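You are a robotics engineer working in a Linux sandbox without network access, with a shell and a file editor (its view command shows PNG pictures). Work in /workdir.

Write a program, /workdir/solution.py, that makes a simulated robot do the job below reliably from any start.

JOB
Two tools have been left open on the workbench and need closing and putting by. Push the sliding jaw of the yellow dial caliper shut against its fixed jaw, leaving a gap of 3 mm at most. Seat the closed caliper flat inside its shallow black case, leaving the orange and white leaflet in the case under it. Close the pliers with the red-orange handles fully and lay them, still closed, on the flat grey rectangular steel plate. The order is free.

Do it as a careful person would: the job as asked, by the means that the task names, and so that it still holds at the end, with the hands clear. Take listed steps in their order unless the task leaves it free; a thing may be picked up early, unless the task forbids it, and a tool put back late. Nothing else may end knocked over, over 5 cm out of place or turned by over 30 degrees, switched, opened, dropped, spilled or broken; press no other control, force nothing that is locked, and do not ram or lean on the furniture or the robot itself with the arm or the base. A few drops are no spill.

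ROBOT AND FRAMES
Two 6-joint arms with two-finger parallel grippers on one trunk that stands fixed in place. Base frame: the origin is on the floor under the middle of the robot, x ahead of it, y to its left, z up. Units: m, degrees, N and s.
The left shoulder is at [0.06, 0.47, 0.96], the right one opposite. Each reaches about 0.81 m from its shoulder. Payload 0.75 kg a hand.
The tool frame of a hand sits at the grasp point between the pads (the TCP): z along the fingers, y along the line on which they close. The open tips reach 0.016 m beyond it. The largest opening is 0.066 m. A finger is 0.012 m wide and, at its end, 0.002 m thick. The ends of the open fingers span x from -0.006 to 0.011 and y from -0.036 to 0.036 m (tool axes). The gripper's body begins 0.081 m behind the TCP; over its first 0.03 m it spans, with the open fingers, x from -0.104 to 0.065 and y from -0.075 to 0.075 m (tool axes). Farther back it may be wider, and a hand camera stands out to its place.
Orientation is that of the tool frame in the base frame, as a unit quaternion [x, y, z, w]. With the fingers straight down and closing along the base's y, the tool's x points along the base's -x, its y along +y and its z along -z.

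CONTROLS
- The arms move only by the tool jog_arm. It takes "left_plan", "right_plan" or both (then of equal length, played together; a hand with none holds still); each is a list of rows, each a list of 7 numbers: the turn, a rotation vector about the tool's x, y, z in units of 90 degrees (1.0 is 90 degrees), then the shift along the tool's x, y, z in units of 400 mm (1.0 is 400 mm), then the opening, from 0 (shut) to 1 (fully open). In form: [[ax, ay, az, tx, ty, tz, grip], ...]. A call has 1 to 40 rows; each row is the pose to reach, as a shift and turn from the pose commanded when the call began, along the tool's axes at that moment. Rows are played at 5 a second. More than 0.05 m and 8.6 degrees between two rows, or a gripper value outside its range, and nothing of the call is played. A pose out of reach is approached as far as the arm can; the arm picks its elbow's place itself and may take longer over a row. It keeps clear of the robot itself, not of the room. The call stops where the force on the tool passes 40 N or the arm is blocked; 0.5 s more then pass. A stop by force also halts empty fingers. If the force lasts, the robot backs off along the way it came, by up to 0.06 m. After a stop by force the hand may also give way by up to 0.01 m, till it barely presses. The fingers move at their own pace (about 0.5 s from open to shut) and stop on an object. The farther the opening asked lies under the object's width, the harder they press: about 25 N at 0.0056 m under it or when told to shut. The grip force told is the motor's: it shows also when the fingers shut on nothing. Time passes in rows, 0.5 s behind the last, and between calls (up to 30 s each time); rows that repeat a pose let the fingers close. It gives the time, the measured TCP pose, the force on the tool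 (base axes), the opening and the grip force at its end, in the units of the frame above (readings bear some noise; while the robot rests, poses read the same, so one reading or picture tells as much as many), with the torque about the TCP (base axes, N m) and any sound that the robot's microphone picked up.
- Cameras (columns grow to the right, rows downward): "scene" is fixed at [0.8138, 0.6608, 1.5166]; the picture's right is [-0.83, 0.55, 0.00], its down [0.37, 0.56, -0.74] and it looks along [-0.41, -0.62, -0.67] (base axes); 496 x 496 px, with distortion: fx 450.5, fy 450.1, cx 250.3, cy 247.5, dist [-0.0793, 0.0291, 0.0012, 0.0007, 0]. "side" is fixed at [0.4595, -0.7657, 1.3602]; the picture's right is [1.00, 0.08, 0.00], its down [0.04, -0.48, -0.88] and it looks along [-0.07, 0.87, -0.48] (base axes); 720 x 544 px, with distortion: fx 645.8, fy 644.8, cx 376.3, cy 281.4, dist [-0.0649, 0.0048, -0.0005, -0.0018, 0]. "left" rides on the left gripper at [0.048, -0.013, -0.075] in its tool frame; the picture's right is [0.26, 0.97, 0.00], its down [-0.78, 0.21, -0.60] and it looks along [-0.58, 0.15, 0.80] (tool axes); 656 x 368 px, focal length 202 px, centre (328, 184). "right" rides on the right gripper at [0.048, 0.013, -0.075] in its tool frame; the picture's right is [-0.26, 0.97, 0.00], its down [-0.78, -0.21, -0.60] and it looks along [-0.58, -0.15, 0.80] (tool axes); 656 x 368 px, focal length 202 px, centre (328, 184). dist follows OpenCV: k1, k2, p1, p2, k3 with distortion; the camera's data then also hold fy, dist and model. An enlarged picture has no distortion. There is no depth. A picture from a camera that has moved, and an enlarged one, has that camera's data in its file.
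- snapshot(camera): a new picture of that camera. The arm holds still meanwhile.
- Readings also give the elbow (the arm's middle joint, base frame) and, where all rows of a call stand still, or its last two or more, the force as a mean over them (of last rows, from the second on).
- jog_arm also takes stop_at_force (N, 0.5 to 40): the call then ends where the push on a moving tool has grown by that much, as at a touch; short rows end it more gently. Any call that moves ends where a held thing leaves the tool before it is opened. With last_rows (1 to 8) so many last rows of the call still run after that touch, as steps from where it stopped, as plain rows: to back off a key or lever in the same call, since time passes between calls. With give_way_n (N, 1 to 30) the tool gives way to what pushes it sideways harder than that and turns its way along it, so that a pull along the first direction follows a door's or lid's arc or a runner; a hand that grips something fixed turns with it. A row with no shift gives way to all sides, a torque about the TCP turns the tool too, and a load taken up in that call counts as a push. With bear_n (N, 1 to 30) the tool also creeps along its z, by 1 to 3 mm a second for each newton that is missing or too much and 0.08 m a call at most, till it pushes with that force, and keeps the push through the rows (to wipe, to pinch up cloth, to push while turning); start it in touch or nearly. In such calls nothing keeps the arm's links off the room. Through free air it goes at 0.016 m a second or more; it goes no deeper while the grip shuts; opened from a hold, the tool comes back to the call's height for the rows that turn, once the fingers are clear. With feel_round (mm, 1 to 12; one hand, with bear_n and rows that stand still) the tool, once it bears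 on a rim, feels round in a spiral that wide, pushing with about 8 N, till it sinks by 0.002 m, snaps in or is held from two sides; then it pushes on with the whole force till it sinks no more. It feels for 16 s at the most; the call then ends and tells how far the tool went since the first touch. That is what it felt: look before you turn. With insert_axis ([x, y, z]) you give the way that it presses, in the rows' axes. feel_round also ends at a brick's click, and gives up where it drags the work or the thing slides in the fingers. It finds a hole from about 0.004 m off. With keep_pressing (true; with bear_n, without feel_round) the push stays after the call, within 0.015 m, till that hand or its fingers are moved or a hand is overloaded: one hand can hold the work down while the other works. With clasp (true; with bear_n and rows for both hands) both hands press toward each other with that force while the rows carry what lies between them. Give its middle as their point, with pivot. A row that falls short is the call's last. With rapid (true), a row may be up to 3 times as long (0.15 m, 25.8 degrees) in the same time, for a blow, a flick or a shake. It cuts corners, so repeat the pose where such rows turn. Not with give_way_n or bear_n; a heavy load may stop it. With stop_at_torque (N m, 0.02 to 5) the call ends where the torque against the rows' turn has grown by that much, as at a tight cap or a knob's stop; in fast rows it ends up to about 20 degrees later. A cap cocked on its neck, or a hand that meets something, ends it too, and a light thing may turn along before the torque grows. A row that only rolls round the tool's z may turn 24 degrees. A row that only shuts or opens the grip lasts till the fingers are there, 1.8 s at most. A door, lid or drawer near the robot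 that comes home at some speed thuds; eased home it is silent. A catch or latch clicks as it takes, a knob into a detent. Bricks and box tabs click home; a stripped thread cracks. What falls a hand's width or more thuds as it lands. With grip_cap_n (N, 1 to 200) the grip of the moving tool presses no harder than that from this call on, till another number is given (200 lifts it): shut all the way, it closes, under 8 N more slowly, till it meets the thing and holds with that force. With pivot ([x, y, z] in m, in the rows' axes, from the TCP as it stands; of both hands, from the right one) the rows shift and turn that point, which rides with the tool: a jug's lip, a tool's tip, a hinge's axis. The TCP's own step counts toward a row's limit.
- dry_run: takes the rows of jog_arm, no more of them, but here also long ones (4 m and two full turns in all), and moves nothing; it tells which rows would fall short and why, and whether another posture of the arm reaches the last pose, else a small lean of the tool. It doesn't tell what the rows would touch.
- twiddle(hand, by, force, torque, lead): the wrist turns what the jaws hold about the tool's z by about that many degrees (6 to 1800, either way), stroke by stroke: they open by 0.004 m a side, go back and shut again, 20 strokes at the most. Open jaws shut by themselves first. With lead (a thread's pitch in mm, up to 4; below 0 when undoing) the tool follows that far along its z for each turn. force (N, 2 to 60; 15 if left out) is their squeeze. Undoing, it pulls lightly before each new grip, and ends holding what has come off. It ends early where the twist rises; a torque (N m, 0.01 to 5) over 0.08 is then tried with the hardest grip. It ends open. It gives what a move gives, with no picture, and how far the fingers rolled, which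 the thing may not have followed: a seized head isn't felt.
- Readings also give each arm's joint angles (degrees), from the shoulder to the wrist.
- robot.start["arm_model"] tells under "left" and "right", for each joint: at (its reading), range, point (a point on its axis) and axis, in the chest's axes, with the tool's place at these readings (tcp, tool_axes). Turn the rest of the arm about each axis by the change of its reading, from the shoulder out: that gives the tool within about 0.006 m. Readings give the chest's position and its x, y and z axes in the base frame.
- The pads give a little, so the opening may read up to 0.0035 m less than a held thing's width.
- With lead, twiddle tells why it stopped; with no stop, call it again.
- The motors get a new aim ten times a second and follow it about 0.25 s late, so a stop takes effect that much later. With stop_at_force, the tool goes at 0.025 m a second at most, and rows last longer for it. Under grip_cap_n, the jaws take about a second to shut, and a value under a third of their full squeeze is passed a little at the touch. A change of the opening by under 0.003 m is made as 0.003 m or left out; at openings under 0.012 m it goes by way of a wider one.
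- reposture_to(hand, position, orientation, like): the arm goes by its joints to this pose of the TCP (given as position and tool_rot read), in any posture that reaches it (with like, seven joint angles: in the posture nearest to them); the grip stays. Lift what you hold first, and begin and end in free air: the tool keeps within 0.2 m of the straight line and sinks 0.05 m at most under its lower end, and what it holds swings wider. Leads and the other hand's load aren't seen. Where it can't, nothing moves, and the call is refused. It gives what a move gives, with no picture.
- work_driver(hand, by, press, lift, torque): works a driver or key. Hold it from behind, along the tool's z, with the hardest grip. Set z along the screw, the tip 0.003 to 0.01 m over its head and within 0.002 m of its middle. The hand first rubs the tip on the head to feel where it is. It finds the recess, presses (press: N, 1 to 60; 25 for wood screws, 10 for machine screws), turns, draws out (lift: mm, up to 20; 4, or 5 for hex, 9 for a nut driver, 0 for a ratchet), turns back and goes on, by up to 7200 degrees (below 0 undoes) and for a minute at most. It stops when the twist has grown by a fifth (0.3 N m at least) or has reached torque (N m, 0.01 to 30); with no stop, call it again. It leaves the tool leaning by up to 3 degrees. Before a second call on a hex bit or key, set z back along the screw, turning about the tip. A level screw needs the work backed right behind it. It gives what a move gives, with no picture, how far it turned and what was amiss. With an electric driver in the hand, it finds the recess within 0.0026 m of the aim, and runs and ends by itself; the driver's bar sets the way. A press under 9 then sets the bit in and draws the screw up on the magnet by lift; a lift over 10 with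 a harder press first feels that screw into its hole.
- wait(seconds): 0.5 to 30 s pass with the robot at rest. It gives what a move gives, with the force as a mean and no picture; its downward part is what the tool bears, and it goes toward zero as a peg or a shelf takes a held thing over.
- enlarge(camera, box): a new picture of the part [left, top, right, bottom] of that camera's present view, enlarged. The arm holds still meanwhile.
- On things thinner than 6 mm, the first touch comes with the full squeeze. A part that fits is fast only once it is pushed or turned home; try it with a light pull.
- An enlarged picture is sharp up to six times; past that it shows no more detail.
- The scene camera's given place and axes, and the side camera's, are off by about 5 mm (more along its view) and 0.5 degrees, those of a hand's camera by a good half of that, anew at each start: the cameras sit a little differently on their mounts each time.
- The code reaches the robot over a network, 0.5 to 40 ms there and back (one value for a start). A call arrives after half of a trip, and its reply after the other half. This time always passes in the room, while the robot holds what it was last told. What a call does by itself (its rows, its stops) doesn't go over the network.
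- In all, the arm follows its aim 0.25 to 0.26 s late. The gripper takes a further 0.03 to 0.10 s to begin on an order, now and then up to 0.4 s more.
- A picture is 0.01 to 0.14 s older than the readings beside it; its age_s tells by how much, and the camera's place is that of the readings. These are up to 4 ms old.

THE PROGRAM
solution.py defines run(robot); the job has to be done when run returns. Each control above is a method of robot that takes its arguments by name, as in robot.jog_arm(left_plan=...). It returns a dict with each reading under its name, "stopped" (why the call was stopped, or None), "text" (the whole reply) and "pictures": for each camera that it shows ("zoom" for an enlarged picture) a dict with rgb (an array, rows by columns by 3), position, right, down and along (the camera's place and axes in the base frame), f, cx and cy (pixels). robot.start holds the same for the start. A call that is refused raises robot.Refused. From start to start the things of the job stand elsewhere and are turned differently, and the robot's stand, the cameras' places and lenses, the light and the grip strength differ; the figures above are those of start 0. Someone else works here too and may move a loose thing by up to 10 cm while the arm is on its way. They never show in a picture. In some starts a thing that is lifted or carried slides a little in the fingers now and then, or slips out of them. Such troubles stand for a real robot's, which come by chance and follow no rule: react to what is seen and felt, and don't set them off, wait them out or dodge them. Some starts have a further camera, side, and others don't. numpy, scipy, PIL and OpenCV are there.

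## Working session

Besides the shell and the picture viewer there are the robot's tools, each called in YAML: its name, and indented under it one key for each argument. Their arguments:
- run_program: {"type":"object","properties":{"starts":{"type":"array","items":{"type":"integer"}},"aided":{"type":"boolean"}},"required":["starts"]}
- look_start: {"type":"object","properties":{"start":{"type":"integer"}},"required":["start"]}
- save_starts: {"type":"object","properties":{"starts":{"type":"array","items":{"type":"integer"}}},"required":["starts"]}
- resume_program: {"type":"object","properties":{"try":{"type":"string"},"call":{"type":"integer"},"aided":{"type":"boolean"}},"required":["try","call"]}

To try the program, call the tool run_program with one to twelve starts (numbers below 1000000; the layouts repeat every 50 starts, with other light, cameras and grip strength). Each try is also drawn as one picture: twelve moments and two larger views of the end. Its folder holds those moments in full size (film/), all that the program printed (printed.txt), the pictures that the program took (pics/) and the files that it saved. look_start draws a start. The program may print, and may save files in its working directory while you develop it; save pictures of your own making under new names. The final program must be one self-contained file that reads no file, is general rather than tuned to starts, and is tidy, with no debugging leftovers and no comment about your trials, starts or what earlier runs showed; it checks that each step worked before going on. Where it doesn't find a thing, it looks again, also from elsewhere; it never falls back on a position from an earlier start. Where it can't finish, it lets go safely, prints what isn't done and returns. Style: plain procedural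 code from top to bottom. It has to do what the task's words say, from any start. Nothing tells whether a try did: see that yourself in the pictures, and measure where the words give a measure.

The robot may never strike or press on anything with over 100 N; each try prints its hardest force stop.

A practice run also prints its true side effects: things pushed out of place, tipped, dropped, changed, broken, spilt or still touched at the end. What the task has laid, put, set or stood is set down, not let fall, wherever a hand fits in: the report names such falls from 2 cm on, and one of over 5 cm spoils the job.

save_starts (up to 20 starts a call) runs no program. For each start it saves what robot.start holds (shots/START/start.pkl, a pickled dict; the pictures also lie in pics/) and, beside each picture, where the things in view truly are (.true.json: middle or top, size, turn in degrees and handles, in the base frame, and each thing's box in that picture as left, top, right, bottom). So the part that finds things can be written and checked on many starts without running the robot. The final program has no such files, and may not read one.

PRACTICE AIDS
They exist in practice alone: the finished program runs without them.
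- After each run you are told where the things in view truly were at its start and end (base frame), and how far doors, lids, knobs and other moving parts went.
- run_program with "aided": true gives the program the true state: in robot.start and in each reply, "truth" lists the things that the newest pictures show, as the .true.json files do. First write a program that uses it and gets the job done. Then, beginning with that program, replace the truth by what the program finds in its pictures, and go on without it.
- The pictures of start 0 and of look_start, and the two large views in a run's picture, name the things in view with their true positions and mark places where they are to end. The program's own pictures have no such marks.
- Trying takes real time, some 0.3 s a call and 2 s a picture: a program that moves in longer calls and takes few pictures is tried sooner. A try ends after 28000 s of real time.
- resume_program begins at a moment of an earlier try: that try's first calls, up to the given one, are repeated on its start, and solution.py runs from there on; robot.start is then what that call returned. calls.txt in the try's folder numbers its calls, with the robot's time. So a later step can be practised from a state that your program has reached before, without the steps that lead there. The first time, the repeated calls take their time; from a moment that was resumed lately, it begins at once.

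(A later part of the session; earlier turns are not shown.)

run_program:
  starts: [0,7,17,22,19,34]
  aided: true

```text
start 0: the program ran to its end; ended at 205 s after 193 calls; force stops 1, the hardest at 40 N; side effects: none; picture: runs/012_start0/film.png
truly, at the start (base frame, m): caliper slide middle [0.403, -0.165, 0.866], slid to 0.06 (shut 0.0, open 0.135); dial caliper middle [0.388, -0.175, 0.863], turned -95.0 degrees; caliper case top [0.544, -0.169, 0.864], turned -90.0 degrees; pliers handle middle [0.395, 0.182, 0.866], turned to 30.0 degrees (shut 0.0, open 32.0); pliers middle [0.416, 0.151, 0.866], turned 38.0 degrees; steel plate middle [0.756, 0.279, 0.863], turned 93.0 degrees; dial needle middle [0.408, -0.167, 0.873], turned to 2160.0 degrees (shut 0.0, open 360.0); instruction leaflet middle [0.552, -0.136, 0.864], its own corners [[0.59, -0.2, 0.864], [0.59, -0.073, 0.864], [0.514, -0.073, 0.864], [0.514, -0.2, 0.865]], 100% lying open; caliper case middle [0.544, -0.169, 0.865], turned -90.0 degrees; big nut middle [0.4, 0.43, 0.864], turned -50.0 degrees; wire brush middle [0.606, 0.22, 0.88], turned -88.0 degrees; big nut middle [0.51, 0.435, 0.864], turned -90.0 degrees; long bolt middle [0.442, 0.481, 0.865], turned 20.0 degrees; big nut middle [0.492, 0.455, 0.864], turned -70.0 degrees; hammer middle [0.648, -0.14, 0.876], turned -93.0 degrees; long bolt middle [0.548, 0.468, 0.865], turned -98.0 degrees
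truly, at the end (base frame, m): caliper slide middle [0.536, -0.237, 0.87], slid to 0.0006 (shut 0.0, open 0.135); dial caliper middle [0.55, -0.166, 0.867], turned 89.0 degrees; caliper case top [0.544, -0.169, 0.864], turned -90.0 degrees; pliers handle middle [0.759, 0.292, 0.872], turned to 0.0 degrees (shut 0.0, open 32.0); pliers middle [0.76, 0.275, 0.872], turned -27.0 degrees; steel plate middle [0.756, 0.279, 0.863], turned 93.0 degrees; big nut middle [0.4, 0.43, 0.864], turned -50.0 degrees; long bolt middle [0.442, 0.481, 0.865], turned 20.0 degrees; caliper case middle [0.544, -0.169, 0.865], turned -90.0 degrees
truly, parts that move: caliper slide slides from 0 (shut) to 135 (open) mm: 60 at the start, -0 to 60 on the way, 0.6 at the end; pliers handle turns from 0 (shut) to 32 (open) degrees: 30 at the start, -0 to 30 on the way, 0 at the end; dial needle turns from 0 (shut) to 360 (open) degrees: 2160 at the start, -0 to 2160 on the way, 20 at the end; bracket bolt turns from 0 (shut) to 200 (open) degrees: 0 at the start, 0 to 0 on the way, 0 at the end; left workbench drawer slides from 0 (shut) to 544 (open) mm: 0 at the start, 0 to 0 on the way, 0 at the end; started screw turns from 0 (shut) to 1656 (open) degrees: 0 at the start, 0 to 0 on the way, 0 at the end; started nail slides from 0 (shut) to 24 (open) mm: 0 at the start, 0 to 0 on the way, 0 at the end; right workbench drawer slides from 0 (shut) to 544 (open) mm: 0 at the start, 0 to 0 on the way, 0 at the end
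Done: the caliper lies shut in its case and the pliers lie shut on the plate.

start 7: the program ran to its end; ended at 234 s after 213 calls; force stops 0; side effects: none; picture: runs/012_start7/film.png
truly, at the start (base frame, m): caliper slide middle [0.433, 0.081, 0.866], slid to 0.06 (shut 0.0, open 0.135); dial caliper middle [0.447, 0.091, 0.863], turned 82.0 degrees; caliper case top [0.544, -0.169, 0.864], turned -90.0 degrees; pliers handle middle [0.417, 0.251, 0.866], turned to 30.0 degrees (shut 0.0, open 32.0); pliers middle [0.401, 0.285, 0.866], turned -152.0 degrees; steel plate middle [0.737, 0.302, 0.863], turned 8.0 degrees; spent battery tub middle [0.51, -0.79, 0.895], turned -90.0 degrees; sanding block middle [0.665, -0.625, 0.875], turned -114.0 degrees; cross screwdriver middle [0.625, -0.43, 0.875], turned 98.0 degrees; big nut middle [0.4, 0.43, 0.864], turned -50.0 degrees; paint brush middle [0.69, -0.8, 0.868], turned 13.0 degrees; long bolt middle [0.441, 0.481, 0.865], turned 20.0 degrees; big nut middle [0.51, 0.435, 0.864], turned -90.0 degrees; wire brush middle [0.606, 0.22, 0.88], turned -88.0 degrees; big nut middle [0.492, 0.455, 0.864], turned -70.0 degrees
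truly, at the end (base frame, m): caliper slide middle [0.535, -0.242, 0.87], slid to 0.0008 (shut 0.0, open 0.135); dial caliper middle [0.549, -0.171, 0.867], turned 90.0 degrees; caliper case top [0.544, -0.169, 0.864], turned -90.0 degrees; pliers handle middle [0.746, 0.292, 0.872], turned to 0.0 degrees (shut 0.0, open 32.0); pliers middle [0.74, 0.308, 0.872], turned 169.0 degrees; steel plate middle [0.737, 0.302, 0.863], turned 8.0 degrees; big nut middle [0.4, 0.43, 0.864], turned -50.0 degrees; caliper case middle [0.544, -0.169, 0.865], turned -90.0 degrees; long bolt middle [0.441, 0.481, 0.865], turned 20.0 degrees; instruction leaflet middle [0.552, -0.136, 0.864], its own corners [[0.59, -0.199, 0.864], [0.59, -0.073, 0.864], [0.514, -0.073, 0.864], [0.514, -0.199, 0.865]], 100% lying open
truly, parts that move: caliper slide slides from 0 (shut) to 135 (open) mm: 60 at the start, -0 to 63.8 on the way, 0.8 at the end; pliers handle turns from 0 (shut) to 32 (open) degrees: 30 at the start, -0 to 30 on the way, 0 at the end; dial needle turns from 0 (shut) to 360 (open) degrees: 2160 at the start, -0 to 2295.4 on the way, 30.2 at the end; bracket bolt turns from 0 (shut) to 200 (open) degrees: 0 at the start, 0 to 0 on the way, 0 at the end; left workbench drawer slides from 0 (shut) to 544 (open) mm: 0 at the start, 0 to 0 on the way, 0 at the end; started screw turns from 0 (shut) to 1656 (open) degrees: 0 at the start, 0 to 0 on the way, 0 at the end; started nail slides from 0 (shut) to 24 (open) mm: 0 at the start, 0 to 0 on the way, 0 at the end; parts scale tare button slides from 0 (shut) to 2 (open) mm: -0 at the start, -0 to -0 on the way, -0 at the end
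Done: the caliper lies shut in its case and the pliers lie shut on the plate.

start 17: the program ran to its end; ended at 266 s after 252 calls; force stops 1, the hardest at 49 N; side effects: none; picture: runs/012_start17/film.png
truly, at the start (base frame, m): caliper slide middle [0.391, -0.032, 0.866], slid to 0.06 (shut 0.0, open 0.135); dial caliper middle [0.375, -0.04, 0.863], turned -107.0 degrees; caliper case top [0.544, -0.119, 0.864], turned -90.0 degrees; pliers handle middle [0.448, 0.186, 0.866], turned to 30.0 degrees (shut 0.0, open 32.0); pliers middle [0.41, 0.189, 0.866], turned -93.0 degrees; steel plate middle [0.751, 0.327, 0.863], turned -95.0 degrees; dial needle middle [0.397, -0.035, 0.873], turned to 2160.0 degrees (shut 0.0, open 360.0); big nut middle [0.4, 0.48, 0.864], turned -50.0 degrees; wire brush middle [0.606, 0.27, 0.88], turned -88.0 degrees; caliper case middle [0.544, -0.119, 0.865], turned -90.0 degrees; instruction leaflet middle [0.552, -0.086, 0.864], its own corners [[0.59, -0.15, 0.864], [0.59, -0.023, 0.864], [0.514, -0.023, 0.864], [0.514, -0.15, 0.865]], 100% lying open; big nut middle [0.51, 0.485, 0.864], turned -90.0 degrees; big nut middle [0.492, 0.505, 0.864], turned -70.0 degrees; long bolt middle [0.442, 0.531, 0.865], turned 20.0 degrees; long bolt middle [0.548, 0.518, 0.865], turned -98.0 degrees; hammer middle [0.648, -0.09, 0.876], turned -93.0 degrees
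truly, at the end (base frame, m): caliper slide middle [0.555, -0.049, 0.87], slid to 0.0005 (shut 0.0, open 0.135); dial caliper middle [0.543, -0.12, 0.868], turned -90.0 degrees; caliper case top [0.544, -0.121, 0.864], turned -91.0 degrees; pliers handle middle [0.757, 0.314, 0.872], turned to 0.0 degrees (shut 0.0, open 32.0); pliers middle [0.757, 0.331, 0.872], turned 147.0 degrees; steel plate middle [0.751, 0.327, 0.863], turned -95.0 degrees; big nut middle [0.4, 0.48, 0.864], turned -50.0 degrees; caliper case middle [0.544, -0.121, 0.865], turned -91.0 degrees
truly, parts that move: caliper slide slides from 0 (shut) to 135 (open) mm: 60 at the start, -0 to 60 on the way, 0.5 at the end; pliers handle turns from 0 (shut) to 32 (open) degrees: 30 at the start, -0 to 30 on the way, 0 at the end; dial needle turns from 0 (shut) to 360 (open) degrees: 2160 at the start, -0 to 2160 on the way, 19.5 at the end; bracket bolt turns from 0 (shut) to 200 (open) degrees: 0 at the start, 0 to 0 on the way, 0 at the end; left workbench drawer slides from 0 (shut) to 544 (open) mm: 0 at the start, 0 to 0 on the way, 0 at the end; started nail slides from 0 (shut) to 24 (open) mm: 0 at the start, 0 to 0 on the way, 0 at the end; started screw turns from 0 (shut) to 1656 (open) degrees: 0 at the start, 0 to 0 on the way, 0 at the end; right workbench drawer slides from 0 (shut) to 544 (open) mm: 0 at the start, 0 to 0 on the way, 0 at the end
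Done: the caliper lies shut in its case and the pliers lie shut on the plate.

start 22: the program ran to its end; ended at 192 s after 185 calls; force stops 0; side effects: none; picture: runs/012_start22/film.png
truly, at the start (base frame, m): caliper slide middle [0.376, -0.024, 0.866], slid to 0.06 (shut 0.0, open 0.135); dial caliper middle [0.388, -0.01, 0.863], turned 97.0 degrees; caliper case top [0.494, -0.169, 0.864], turned -90.0 degrees; pliers handle middle [0.404, 0.358, 0.866], turned to 30.0 degrees (shut 0.0, open 32.0); pliers middle [0.423, 0.326, 0.866], turned 34.0 degrees; steel plate middle [0.698, 0.275, 0.863], turned -86.0 degrees; dial needle middle [0.37, -0.023, 0.873], turned to 2160.0 degrees (shut 0.0, open 360.0); instruction leaflet middle [0.502, -0.136, 0.864], its own corners [[0.54, -0.199, 0.864], [0.54, -0.073, 0.864], [0.464, -0.073, 0.864], [0.464, -0.199, 0.865]], 100% lying open; big nut middle [0.35, 0.43, 0.864], turned -50.0 degrees; caliper case middle [0.494, -0.169, 0.865], turned -90.0 degrees; big nut middle [0.46, 0.435, 0.864], turned -90.0 degrees; long bolt middle [0.391, 0.481, 0.865], turned 20.0 degrees; big nut middle [0.442, 0.455, 0.864], turned -70.0 degrees; wire brush middle [0.556, 0.22, 0.88], turned -88.0 degrees; long bolt middle [0.498, 0.468, 0.865], turned -98.0 degrees; long bolt middle [0.447, 0.518, 0.865], turned -138.0 degrees
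truly, at the end (base frame, m): caliper slide middle [0.486, -0.237, 0.87], slid to 0.001 (shut 0.0, open 0.135); dial caliper middle [0.5, -0.166, 0.867], turned 89.0 degrees; caliper case top [0.494, -0.169, 0.864], turned -90.0 degrees; pliers handle middle [0.701, 0.291, 0.872], turned to 0.0 degrees (shut 0.0, open 32.0); pliers middle [0.695, 0.275, 0.872], turned -51.0 degrees; steel plate middle [0.698, 0.275, 0.863], turned -86.0 degrees; big nut middle [0.35, 0.43, 0.864], turned -50.0 degrees; caliper case middle [0.494, -0.169, 0.865], turned -90.0 degrees; instruction leaflet middle [0.502, -0.136, 0.864], its own corners [[0.54, -0.199, 0.864], [0.54, -0.073, 0.864], [0.464, -0.073, 0.864], [0.464, -0.199, 0.865]], 100% lying open; long bolt middle [0.391, 0.481, 0.865], turned 20.0 degrees; big nut middle [0.442, 0.455, 0.864], turned -70.0 degrees; big nut middle [0.46, 0.435, 0.864], turned -90.0 degrees; wire brush middle [0.556, 0.22, 0.88], turned -88.0 degrees
truly, parts that move: caliper slide slides from 0 (shut) to 135 (open) mm: 60 at the start, -0 to 63.8 on the way, 1 at the end; pliers handle turns from 0 (shut) to 32 (open) degrees: 30 at the start, -0 to 30 on the way, 0 at the end; dial needle turns from 0 (shut) to 360 (open) degrees: 2160 at the start, -0 to 2297.3 on the way, 34.6 at the end; bracket bolt turns from 0 (shut) to 200 (open) degrees: 0 at the start, 0 to 0 on the way, 0 at the end; left workbench drawer slides from 0 (shut) to 544 (open) mm: 0 at the start, 0 to 0 on the way, 0 at the end; ultrasonic bath timer knob turns from 0 (shut) to 270 (open) degrees: 0 at the start, 0 to 0 on the way, 0 at the end; right workbench drawer slides from 0 (shut) to 544 (open) mm: 0 at the start, 0 to 0 on the way, 0 at the end; parts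 scale tare button slides from 0 (shut) to 2 (open) mm: -0 at the start, -0 to -0 on the way, -0 at the end
Done: the caliper lies shut in its case and the pliers lie shut on the plate.

start 19: the program ran to its end; ended at 198 s after 181 calls; force stops 0; side effects: none; picture: runs/012_start19/film.png
truly, at the start (base frame, m): caliper slide middle [0.405, -0.063, 0.866], slid to 0.06 (shut 0.0, open 0.135); dial caliper middle [0.388, -0.067, 0.863], turned -116.0 degrees; caliper case top [0.544, -0.169, 0.864], turned -90.0 degrees; pliers handle middle [0.462, 0.343, 0.866], turned to 30.0 degrees (shut 0.0, open 32.0); pliers middle [0.45, 0.307, 0.866], turned -15.0 degrees; steel plate middle [0.739, 0.324, 0.863], turned 177.0 degrees; big nut middle [0.4, 0.43, 0.864], turned -50.0 degrees; instruction leaflet middle [0.552, -0.136, 0.864], its own corners [[0.59, -0.2, 0.864], [0.59, -0.073, 0.864], [0.514, -0.073, 0.864], [0.514, -0.2, 0.865]], 100% lying open; caliper case middle [0.544, -0.169, 0.865], turned -90.0 degrees; long bolt middle [0.442, 0.481, 0.865], turned 20.0 degrees; big nut middle [0.492, 0.455, 0.864], turned -70.0 degrees; big nut middle [0.51, 0.435, 0.864], turned -90.0 degrees; wire brush middle [0.606, 0.22, 0.88], turned -88.0 degrees; long bolt middle [0.497, 0.518, 0.865], turned -138.0 degrees; long bolt middle [0.548, 0.468, 0.865], turned -98.0 degrees; vice jaw middle [0.335, 0.65, 0.93], slid to 0.0 (shut 0.0, open 0.08)
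truly, at the end (base frame, m): caliper slide middle [0.53, -0.244, 0.87], slid to 0.0001 (shut 0.0, open 0.135); dial caliper middle [0.544, -0.172, 0.867], turned 89.0 degrees; caliper case top [0.54, -0.171, 0.864], turned -91.0 degrees; pliers handle middle [0.734, 0.333, 0.872], turned to 0.0 degrees (shut 0.0, open 32.0); pliers middle [0.74, 0.317, 0.872], turned -13.0 degrees; steel plate middle [0.739, 0.323, 0.863], turned 177.0 degrees; big nut middle [0.4, 0.43, 0.864], turned -50.0 degrees; long bolt middle [0.442, 0.481, 0.865], turned 20.0 degrees
truly, parts that move: caliper slide slides from 0 (shut) to 135 (open) mm: 60 at the start, -0 to 60 on the way, 0.1 at the end; pliers handle turns from 0 (shut) to 32 (open) degrees: 30 at the start, -0 to 30 on the way, 0 at the end; vice jaw slides from 0 (shut) to 80 (open) mm: 0 at the start, 0 to 0 on the way, 0 at the end; dial needle turns from 0 (shut) to 360 (open) degrees: 2160 at the start, -0 to 2160 on the way, 5.3 at the end; bracket bolt turns from 0 (shut) to 200 (open) degrees: 0 at the start, 0 to 0 on the way, 0 at the end; left workbench drawer slides from 0 (shut) to 544 (open) mm: 0 at the start, 0 to 0 on the way, 0 at the end; started screw turns from 0 (shut) to 1656 (open) degrees: 0 at the start, 0 to 0 on the way, 0 at the end; started nail slides from 0 (shut) to 24 (open) mm: 0 at the start, 0 to 0 on the way, 0 at the end
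Done: the caliper lies shut in its case and the pliers lie shut on the plate.

start 34: the program ran to its end; ended at 209 s after 201 calls; force stops 0; side effects: none; picture: runs/012_start34/film.png
truly, at the start (base frame, m): caliper slide middle [0.327, 0.013, 0.866], slid to 0.06 (shut 0.0, open 0.135); dial caliper middle [0.345, 0.016, 0.863], turned 58.0 degrees; caliper case top [0.455, -0.256, 0.864], turned -100.0 degrees; pliers handle middle [0.372, 0.28, 0.866], turned to 30.0 degrees (shut 0.0, open 32.0); pliers middle [0.359, 0.245, 0.866], turned -18.0 degrees; steel plate middle [0.656, 0.241, 0.863], turned 93.0 degrees; dial needle middle [0.323, 0.017, 0.873], turned to 2160.0 degrees (shut 0.0, open 360.0); big nut middle [0.35, 0.38, 0.864], turned -50.0 degrees; long bolt middle [0.392, 0.431, 0.865], turned 20.0 degrees; big nut middle [0.442, 0.405, 0.864], turned -70.0 degrees; big nut middle [0.46, 0.385, 0.864], turned -90.0 degrees; long bolt middle [0.447, 0.468, 0.865], turned -138.0 degrees; long bolt middle [0.498, 0.418, 0.865], turned -98.0 degrees; vice jaw middle [0.285, 0.6, 0.93], slid to 0.0 (shut 0.0, open 0.08); instruction leaflet middle [0.469, -0.225, 0.864], its own corners [[0.495, -0.294, 0.863], [0.517, -0.169, 0.864], [0.442, -0.156, 0.864], [0.42, -0.281, 0.865]], 100% lying open; long bolt middle [0.532, 0.448, 0.865], turned -76.0 degrees
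truly, at the end (base frame, m): caliper slide middle [0.431, -0.326, 0.87], slid to 0.0014 (shut 0.0, open 0.135); dial caliper middle [0.457, -0.259, 0.867], turned 79.0 degrees; caliper case top [0.453, -0.257, 0.864], turned -101.0 degrees; pliers handle middle [0.661, 0.249, 0.872], turned to 0.0 degrees (shut 0.0, open 32.0); pliers middle [0.654, 0.234, 0.872], turned -57.0 degrees; steel plate middle [0.656, 0.241, 0.863], turned 93.0 degrees; big nut middle [0.35, 0.38, 0.864], turned -50.0 degrees; caliper case middle [0.453, -0.257, 0.865], turned -101.0 degrees; instruction leaflet middle [0.467, -0.226, 0.864], its own corners [[0.492, -0.295, 0.863], [0.515, -0.171, 0.864], [0.441, -0.157, 0.864], [0.418, -0.281, 0.865]], 100% lying open; long bolt middle [0.392, 0.431, 0.865], turned 20.0 degrees; big nut middle [0.442, 0.405, 0.864], turned -70.0 degrees; big nut middle [0.46, 0.385, 0.864], turned -90.0 degrees; vice screw bar middle [0.21, 0.6, 0.906], turned to 0.0 degrees (shut 0.0, open 200.0); vice jaw middle [0.285, 0.6, 0.93], slid to 0.0 (shut 0.0, open 0.08); long bolt middle [0.447, 0.468, 0.865], turned -138.0 degrees; wire brush middle [0.556, 0.17, 0.88], turned -88.0 degrees
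truly, parts that move: caliper slide slides from 0 (shut) to 135 (open) mm: 60 at the start, -0 to 63.3 on the way, 1.4 at the end; pliers handle turns from 0 (shut) to 32 (open) degrees: 30 at the start, -0 to 30 on the way, 0 at the end; dial needle turns from 0 (shut) to 360 (open) degrees: 2160 at the start, -0 to 2279.9 on the way, 51.2 at the end; vice jaw slides from 0 (shut) to 80 (open) mm: 0 at the start, 0 to 0 on the way, 0 at the end; bracket bolt turns from 0 (shut) to 200 (open) degrees: 0 at the start, 0 to 0 on the way, 0 at the end; vice screw bar turns from 0 (shut) to 200 (open) degrees: 0 at the start, 0 to 0 on the way, 0 at the end; ultrasonic bath timer knob turns from 0 (shut) to 270 (open) degrees: 0 at the start, 0 to 0 on the way, 0 at the end; started screw turns from 0 (shut) to 1656 (open) degrees: 0 at the start, 0 to 0 on the way, 0 at the end
Done: the caliper lies shut in its case and the pliers lie shut on the plate.
```

```bash
cd /workdir && python rs.py 012; for s in 0 17; do echo == $s; cut -c1-210 runs/012_start$s/notes.txt | grep -v "cand" | grep -B7 -A16 "force" | head -48; done
```

```text
  stop stopped in row 2 (left hand): the force on the tool passed its limit at 40 N (the readings are from after the stop); the commanded pose is now the mea
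012_start0 194 plans ['0.491 right (0, 5)', '4.35 left (0, 42)'] doubt 1 else 2 notlaid 0 grips ['36.6', '35.2'] tilt 3 over ['-4.2', '16'] moved []
  stop stopped in row 7 (right hand): the held thing left the tool; the commanded pose is now the measured one
  stop stopped in row 2 (left hand): the force on the tool passed its limit at 49 N (the readings are from after the stop); the commanded pose is now the mea
012_start17 253 plans ['1.49 right (180, 15)', '1.53 right (180, 35)', '4.4 left (180, 42)'] doubt 0 else 1 notlaid 1 grips ['36.9', '36.9', '43.3', '36.5'] tilt 4 over ['-3.53', '20.4'] moved []
012_start19 182 plans ['1.23 right (180, 15)', '2.06 left (0, 33)'] doubt 0 else 0 notlaid 0 grips ['36.5', '34.9'] tilt 3 over ['-2.84', '-2.12'] moved ['caliper case 4mm -1d']
012_start22 186 plans ['0.074 right (0, 10)', '1.74 left (0, 36)'] doubt 1 else 2 notlaid 0 grips ['36.5', '35.2'] tilt 6 over ['-5.22', '-3.41'] moved []
012_start34 202 plans ['0.106 right (0, 10)', '1.03 left (0, 24)'] doubt 0 else 0 notlaid 0 grips ['36.5', '35.1'] tilt 2 over ['-4.26', '-6.25'] moved []
012_start7 214 plans ['1.21 right (0, 35)', '0.16 right (0, 15)', '1.84 left (180, 42)'] doubt 1 else 0 notlaid 0 grips ['36.8', '42.3', '38.0'] tilt 4 over ['-5.17', '-2.83'] moved []
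== 0
143 carry    [705.5 262.2 68.9] err [3.2 0.0 -2.6][0.1 0.7 1.1] lag [2.8 -0.0 4.1] F [-27   8  -4] open 35.2 q [59  5 40  1] 
144 carry    [762.6 282.3 70.1] err [3.8 2.4 -1.9][0.3 0.7 2.0] lag [0.4 0.1 2.7] F [-3  0  1] open 35.2 q [ 16  15  62 -14] 
held pliers [800.3 262.7 63.0][-25.2 2.2 -2.0] gap -0.5 share 0.94 len 0.33
        truth [0.798, 0.263, 0.931] -26 1 -0
target [760.1 276.9 -0.0][92.0 -0.0 0.0] gap 0.0 share 0.48 len 0.51
        truth [0.756, 0.279, 0.863] 93 0 
148   sink   [758.9 279.6 37.0] err [-0.7 -0.2 27.7][0.8 2.4 0.4] lag [1.1 0.1 27.0] F [30 -6  0] open 35.2 q [ 23  18  57 -18] 
149 sunk     [756.8 278.8 23.9] err [-2.8 -1.1 14.6][0.6 2.1 -0.3] lag [0.0 0.0 0.0] F [-8  2 -1] open 35.2 q [ 30  19  53 -20] stopped in row 2 (left hand): the force on the tool passed its limit at 40 N (the 
held pliers [793.5 259.1 18.1][-28.3 3.1 -2.3] gap -0.4 share 0.96 len 0.31
        truth [0.792, 0.26, 0.886] -29 2 -0
target [758.3 282.8 -0.0][91.7 -0.0 0.0] gap 0.0 share 0.37 len 0.53
        truth [0.756, 0.279, 0.863] 93 0 
elsewhere [758.6 275.6 -0.0][91.8 0.0 -0.0] gap 0.0 share 0.44 len 0.81
156   sink   [756.9 279.4 13.3] err [-2.7 -0.8 4.2][0.5 1.9 -0.7] lag [1.2 0.1 9.4] F [26 -4  1] open 35.2 q [ 32  20  50 -21] 
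157   sink   [758.4 279.5 7.7] err [-1.2 -0.7 -1.4][0.1 0.4 -0.5] lag [1.1 -0.0 12.8] F [34 -6  0] open 35.2 q [ 36  21  46 -23] 
158   sink   [759.3 279.4 8.1] err [-0.2 -0.9 -1.1][-0.1 -0.2 -0.2] lag [1.0 0.3 10.5] F [36 -5  2] open 35.2 q [ 37  21  45 -23] 
159   sink   [759.5 279.5 8.1] err [-0.0 -0.7 -1.0][-0.1 -0.2 -0.1] lag [0.8 0.2 8.3] F [-13   2  -4] open 35.2 q [ 37  21  45 -23] 
160   sink   [760.1 279.7 7.6] err [0.5 -0.5 -1.6][-0.1 -0.5 -0.0] lag [0.4 0.2 6.7] F [33 -6  3] open 35.2 q [ 37  21  44 -23] 
161   sink   [760.1 279.8 7.6] err [0.5 -0.5 -1.5][-0.2 -0.6 -0.2] lag [0.3 0.1 4.5] F [33 -6  4] open 35.2 q [ 38  21  44 -23] 
162   sink   [760.2 279.6 7.7] err [0.6 -0.6 -1.4][-0.2 -0.6 -0.2] lag [0.1 0.3 2.2] F [ 8 -1  2] open 35.2 q [ 38  21  44 -23] 
163   sink   [760.2 279.6 7.7] err [0.7 -0.6 -1.4][-0.3 -0.5 0.2] lag [-0.1 0.4 0.0] F [-21   3  -2] open 35.2 q [ 38  21  44 -23] 
164   sink   [760.2 279.7 7.7] err [0.6 -0.5 -1.4][-0.3 -0.5 0.2] lag [-0.1 0.5 -2.1] F [0 0 2] open 35.2 q [ 38  21  44 -22] 
165   sink   [760.5 279.6 7.8] err [0.9 -0.7 -1.3][-0.3 -0.5 0.2] lag [-0.5 0.7 -4.4] F [-36   6  -2] open 35.2 q [ 38  21  44 -22] 
166   sink   [760.4 279.5 7.8] err [0.9 -0.7 -1.3][-0.2 -0.5 0.1] lag [-0.6 0.9 -6.6] F [-31   4   0] open 35.2 q [ 37  21  44 -22] 
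== 17
213 carry    [641.1 272.8 87.2] err [-2.4 0.9 15.0][-1.5 -0.4 -0.1] lag [3.2 -2.1 9.7] F [-17   7  -3] open 36.1 q [ 80 -28  35  41] 
214 carry    [702.1 291.4 74.4] err [2.0 -2.3 2.3][-0.7 -0.1 -0.5] lag [1.2 -1.0 7.1] F [-25   6  -5] open 36.1 q [65  6 34 -8] 
215 carry    [759.0 314.4 67.7] err [2.4 -1.0 -4.3][-0.3 1.1 0.6] lag [-0.3 -0.4 11.6] F [-14   1   0] open 35.7 q [ 15  22  64 -32] 
held pliers [720.7 343.9 63.0][143.6 0.9 4.3] gap 0.7 share 0.68 len 0.67
        truth [0.72, 0.346, 0.93] 145 3 -0
target [750.0 324.9 -0.0][86.2 0.0 -0.0] gap 0.0 share 0.56 len 0.54
        truth [0.751, 0.327, 0.863] -95 0 
219 sunk     [753.5 320.2 16.5] err [-2.1 -0.4 2.3][0.3 4.2 -1.7] lag [0.0 0.0 0.0] F [-35   4  -3] open 35.7 q [ 26  22  57 -34] stopped in row 2 (left hand): the force on the tool passed its limit at 49 N (th
held pliers [713.9 347.9 9.2][145.7 1.6 0.1] gap 0.5 share 0.85 len 0.70
        truth [0.717, 0.349, 0.877] 146 1 -0
target [752.5 322.9 -0.0][82.8 0.0 -0.0] gap 0.0 share 0.44 len 0.59
        truth [0.751, 0.327, 0.863] -95 0 
elsewhere [751.4 322.9 -0.0][82.1 -0.0 -0.0] gap 0.0 share 0.48 len 0.92
226   sink   [758.5 318.7 11.3] err [0.6 -0.5 0.4][-0.5 1.3 0.0] lag [-2.0 0.6 2.0] F [30 -3  6] open 35.7 q [ 33  25  50 -38] 
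227   sink   [758.7 318.7 11.5] err [0.8 -0.5 0.6][-0.4 0.2 0.3] lag [-2.6 0.9 -0.5] F [29 -2  6] open 35.7 q [ 36  25  48 -38] 
228   sink   [758.7 318.8 11.7] err [0.9 -0.4 0.8][-0.2 -0.3 0.4] lag [-2.7 1.0 -2.8] F [32 -2  8] open 35.7 q [ 38  25  47 -39] 
229   sink   [758.7 318.8 11.6] err [0.9 -0.4 0.7][-0.3 -0.4 0.4] lag [-2.8 0.9 -4.9] F [ 6 -1  5] open 35.7 q [ 38  25  46 -39] 
230   sink   [758.8 318.7 11.7] err [0.9 -0.4 0.8][-0.2 -0.5 0.4] lag [-3.0 1.1 -7.2] F [10  0  6] open 35.7 q [ 38  25  46 -39] 
231   sink   [758.6 318.6 11.7] err [0.7 -0.6 0.8][-0.1 -0.5 0.1] lag [-3.0 1.3 -9.4] F [-16   1   4] open 35.7 q [ 38  25  46 -39] 
232   sink   [758.5 318.5 11.7] err [0.6 -0.6 0.8][-0.0 -0.4 0.0] lag [-3.0 1.5 -11.6] F [-28   3   4] open 35.7 q [ 38  25  47 -39] 
233   sink   [758.6 318.5 11.7] err [0.7 -0.6 0.8][-0.0 -0.4 0.0] lag [-3.2 1.6 -13.7] F [-24   3   5] open 35.7 q [ 38  25  47 -39] 
234   sink   [759.6 318.4 10.9] err [1.8 -0.7 0.0][-0.4 -0.7 0.0] lag [-4.4 1.7 -15.1] F [24 -2 10] open 35.7 q [ 38  26  46 -40] 
235   sink   [759.7 318.6 10.9] err [1.8 -0.6 0.0][-0.3 -0.7 0.2] lag [-5.5 2.1 -17.3] F [ 9 -1  8] open 35.7 q [ 38  26  46 -40] 
236   sink   [759.7 318.5 10.9] err [1.8 -0.7 0.0][-0.3 -0.7 0.1] lag [-5.8 2.3 -19.4] F [17 -1 10] open 35.7 q [ 38  26  46 -40] 
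```

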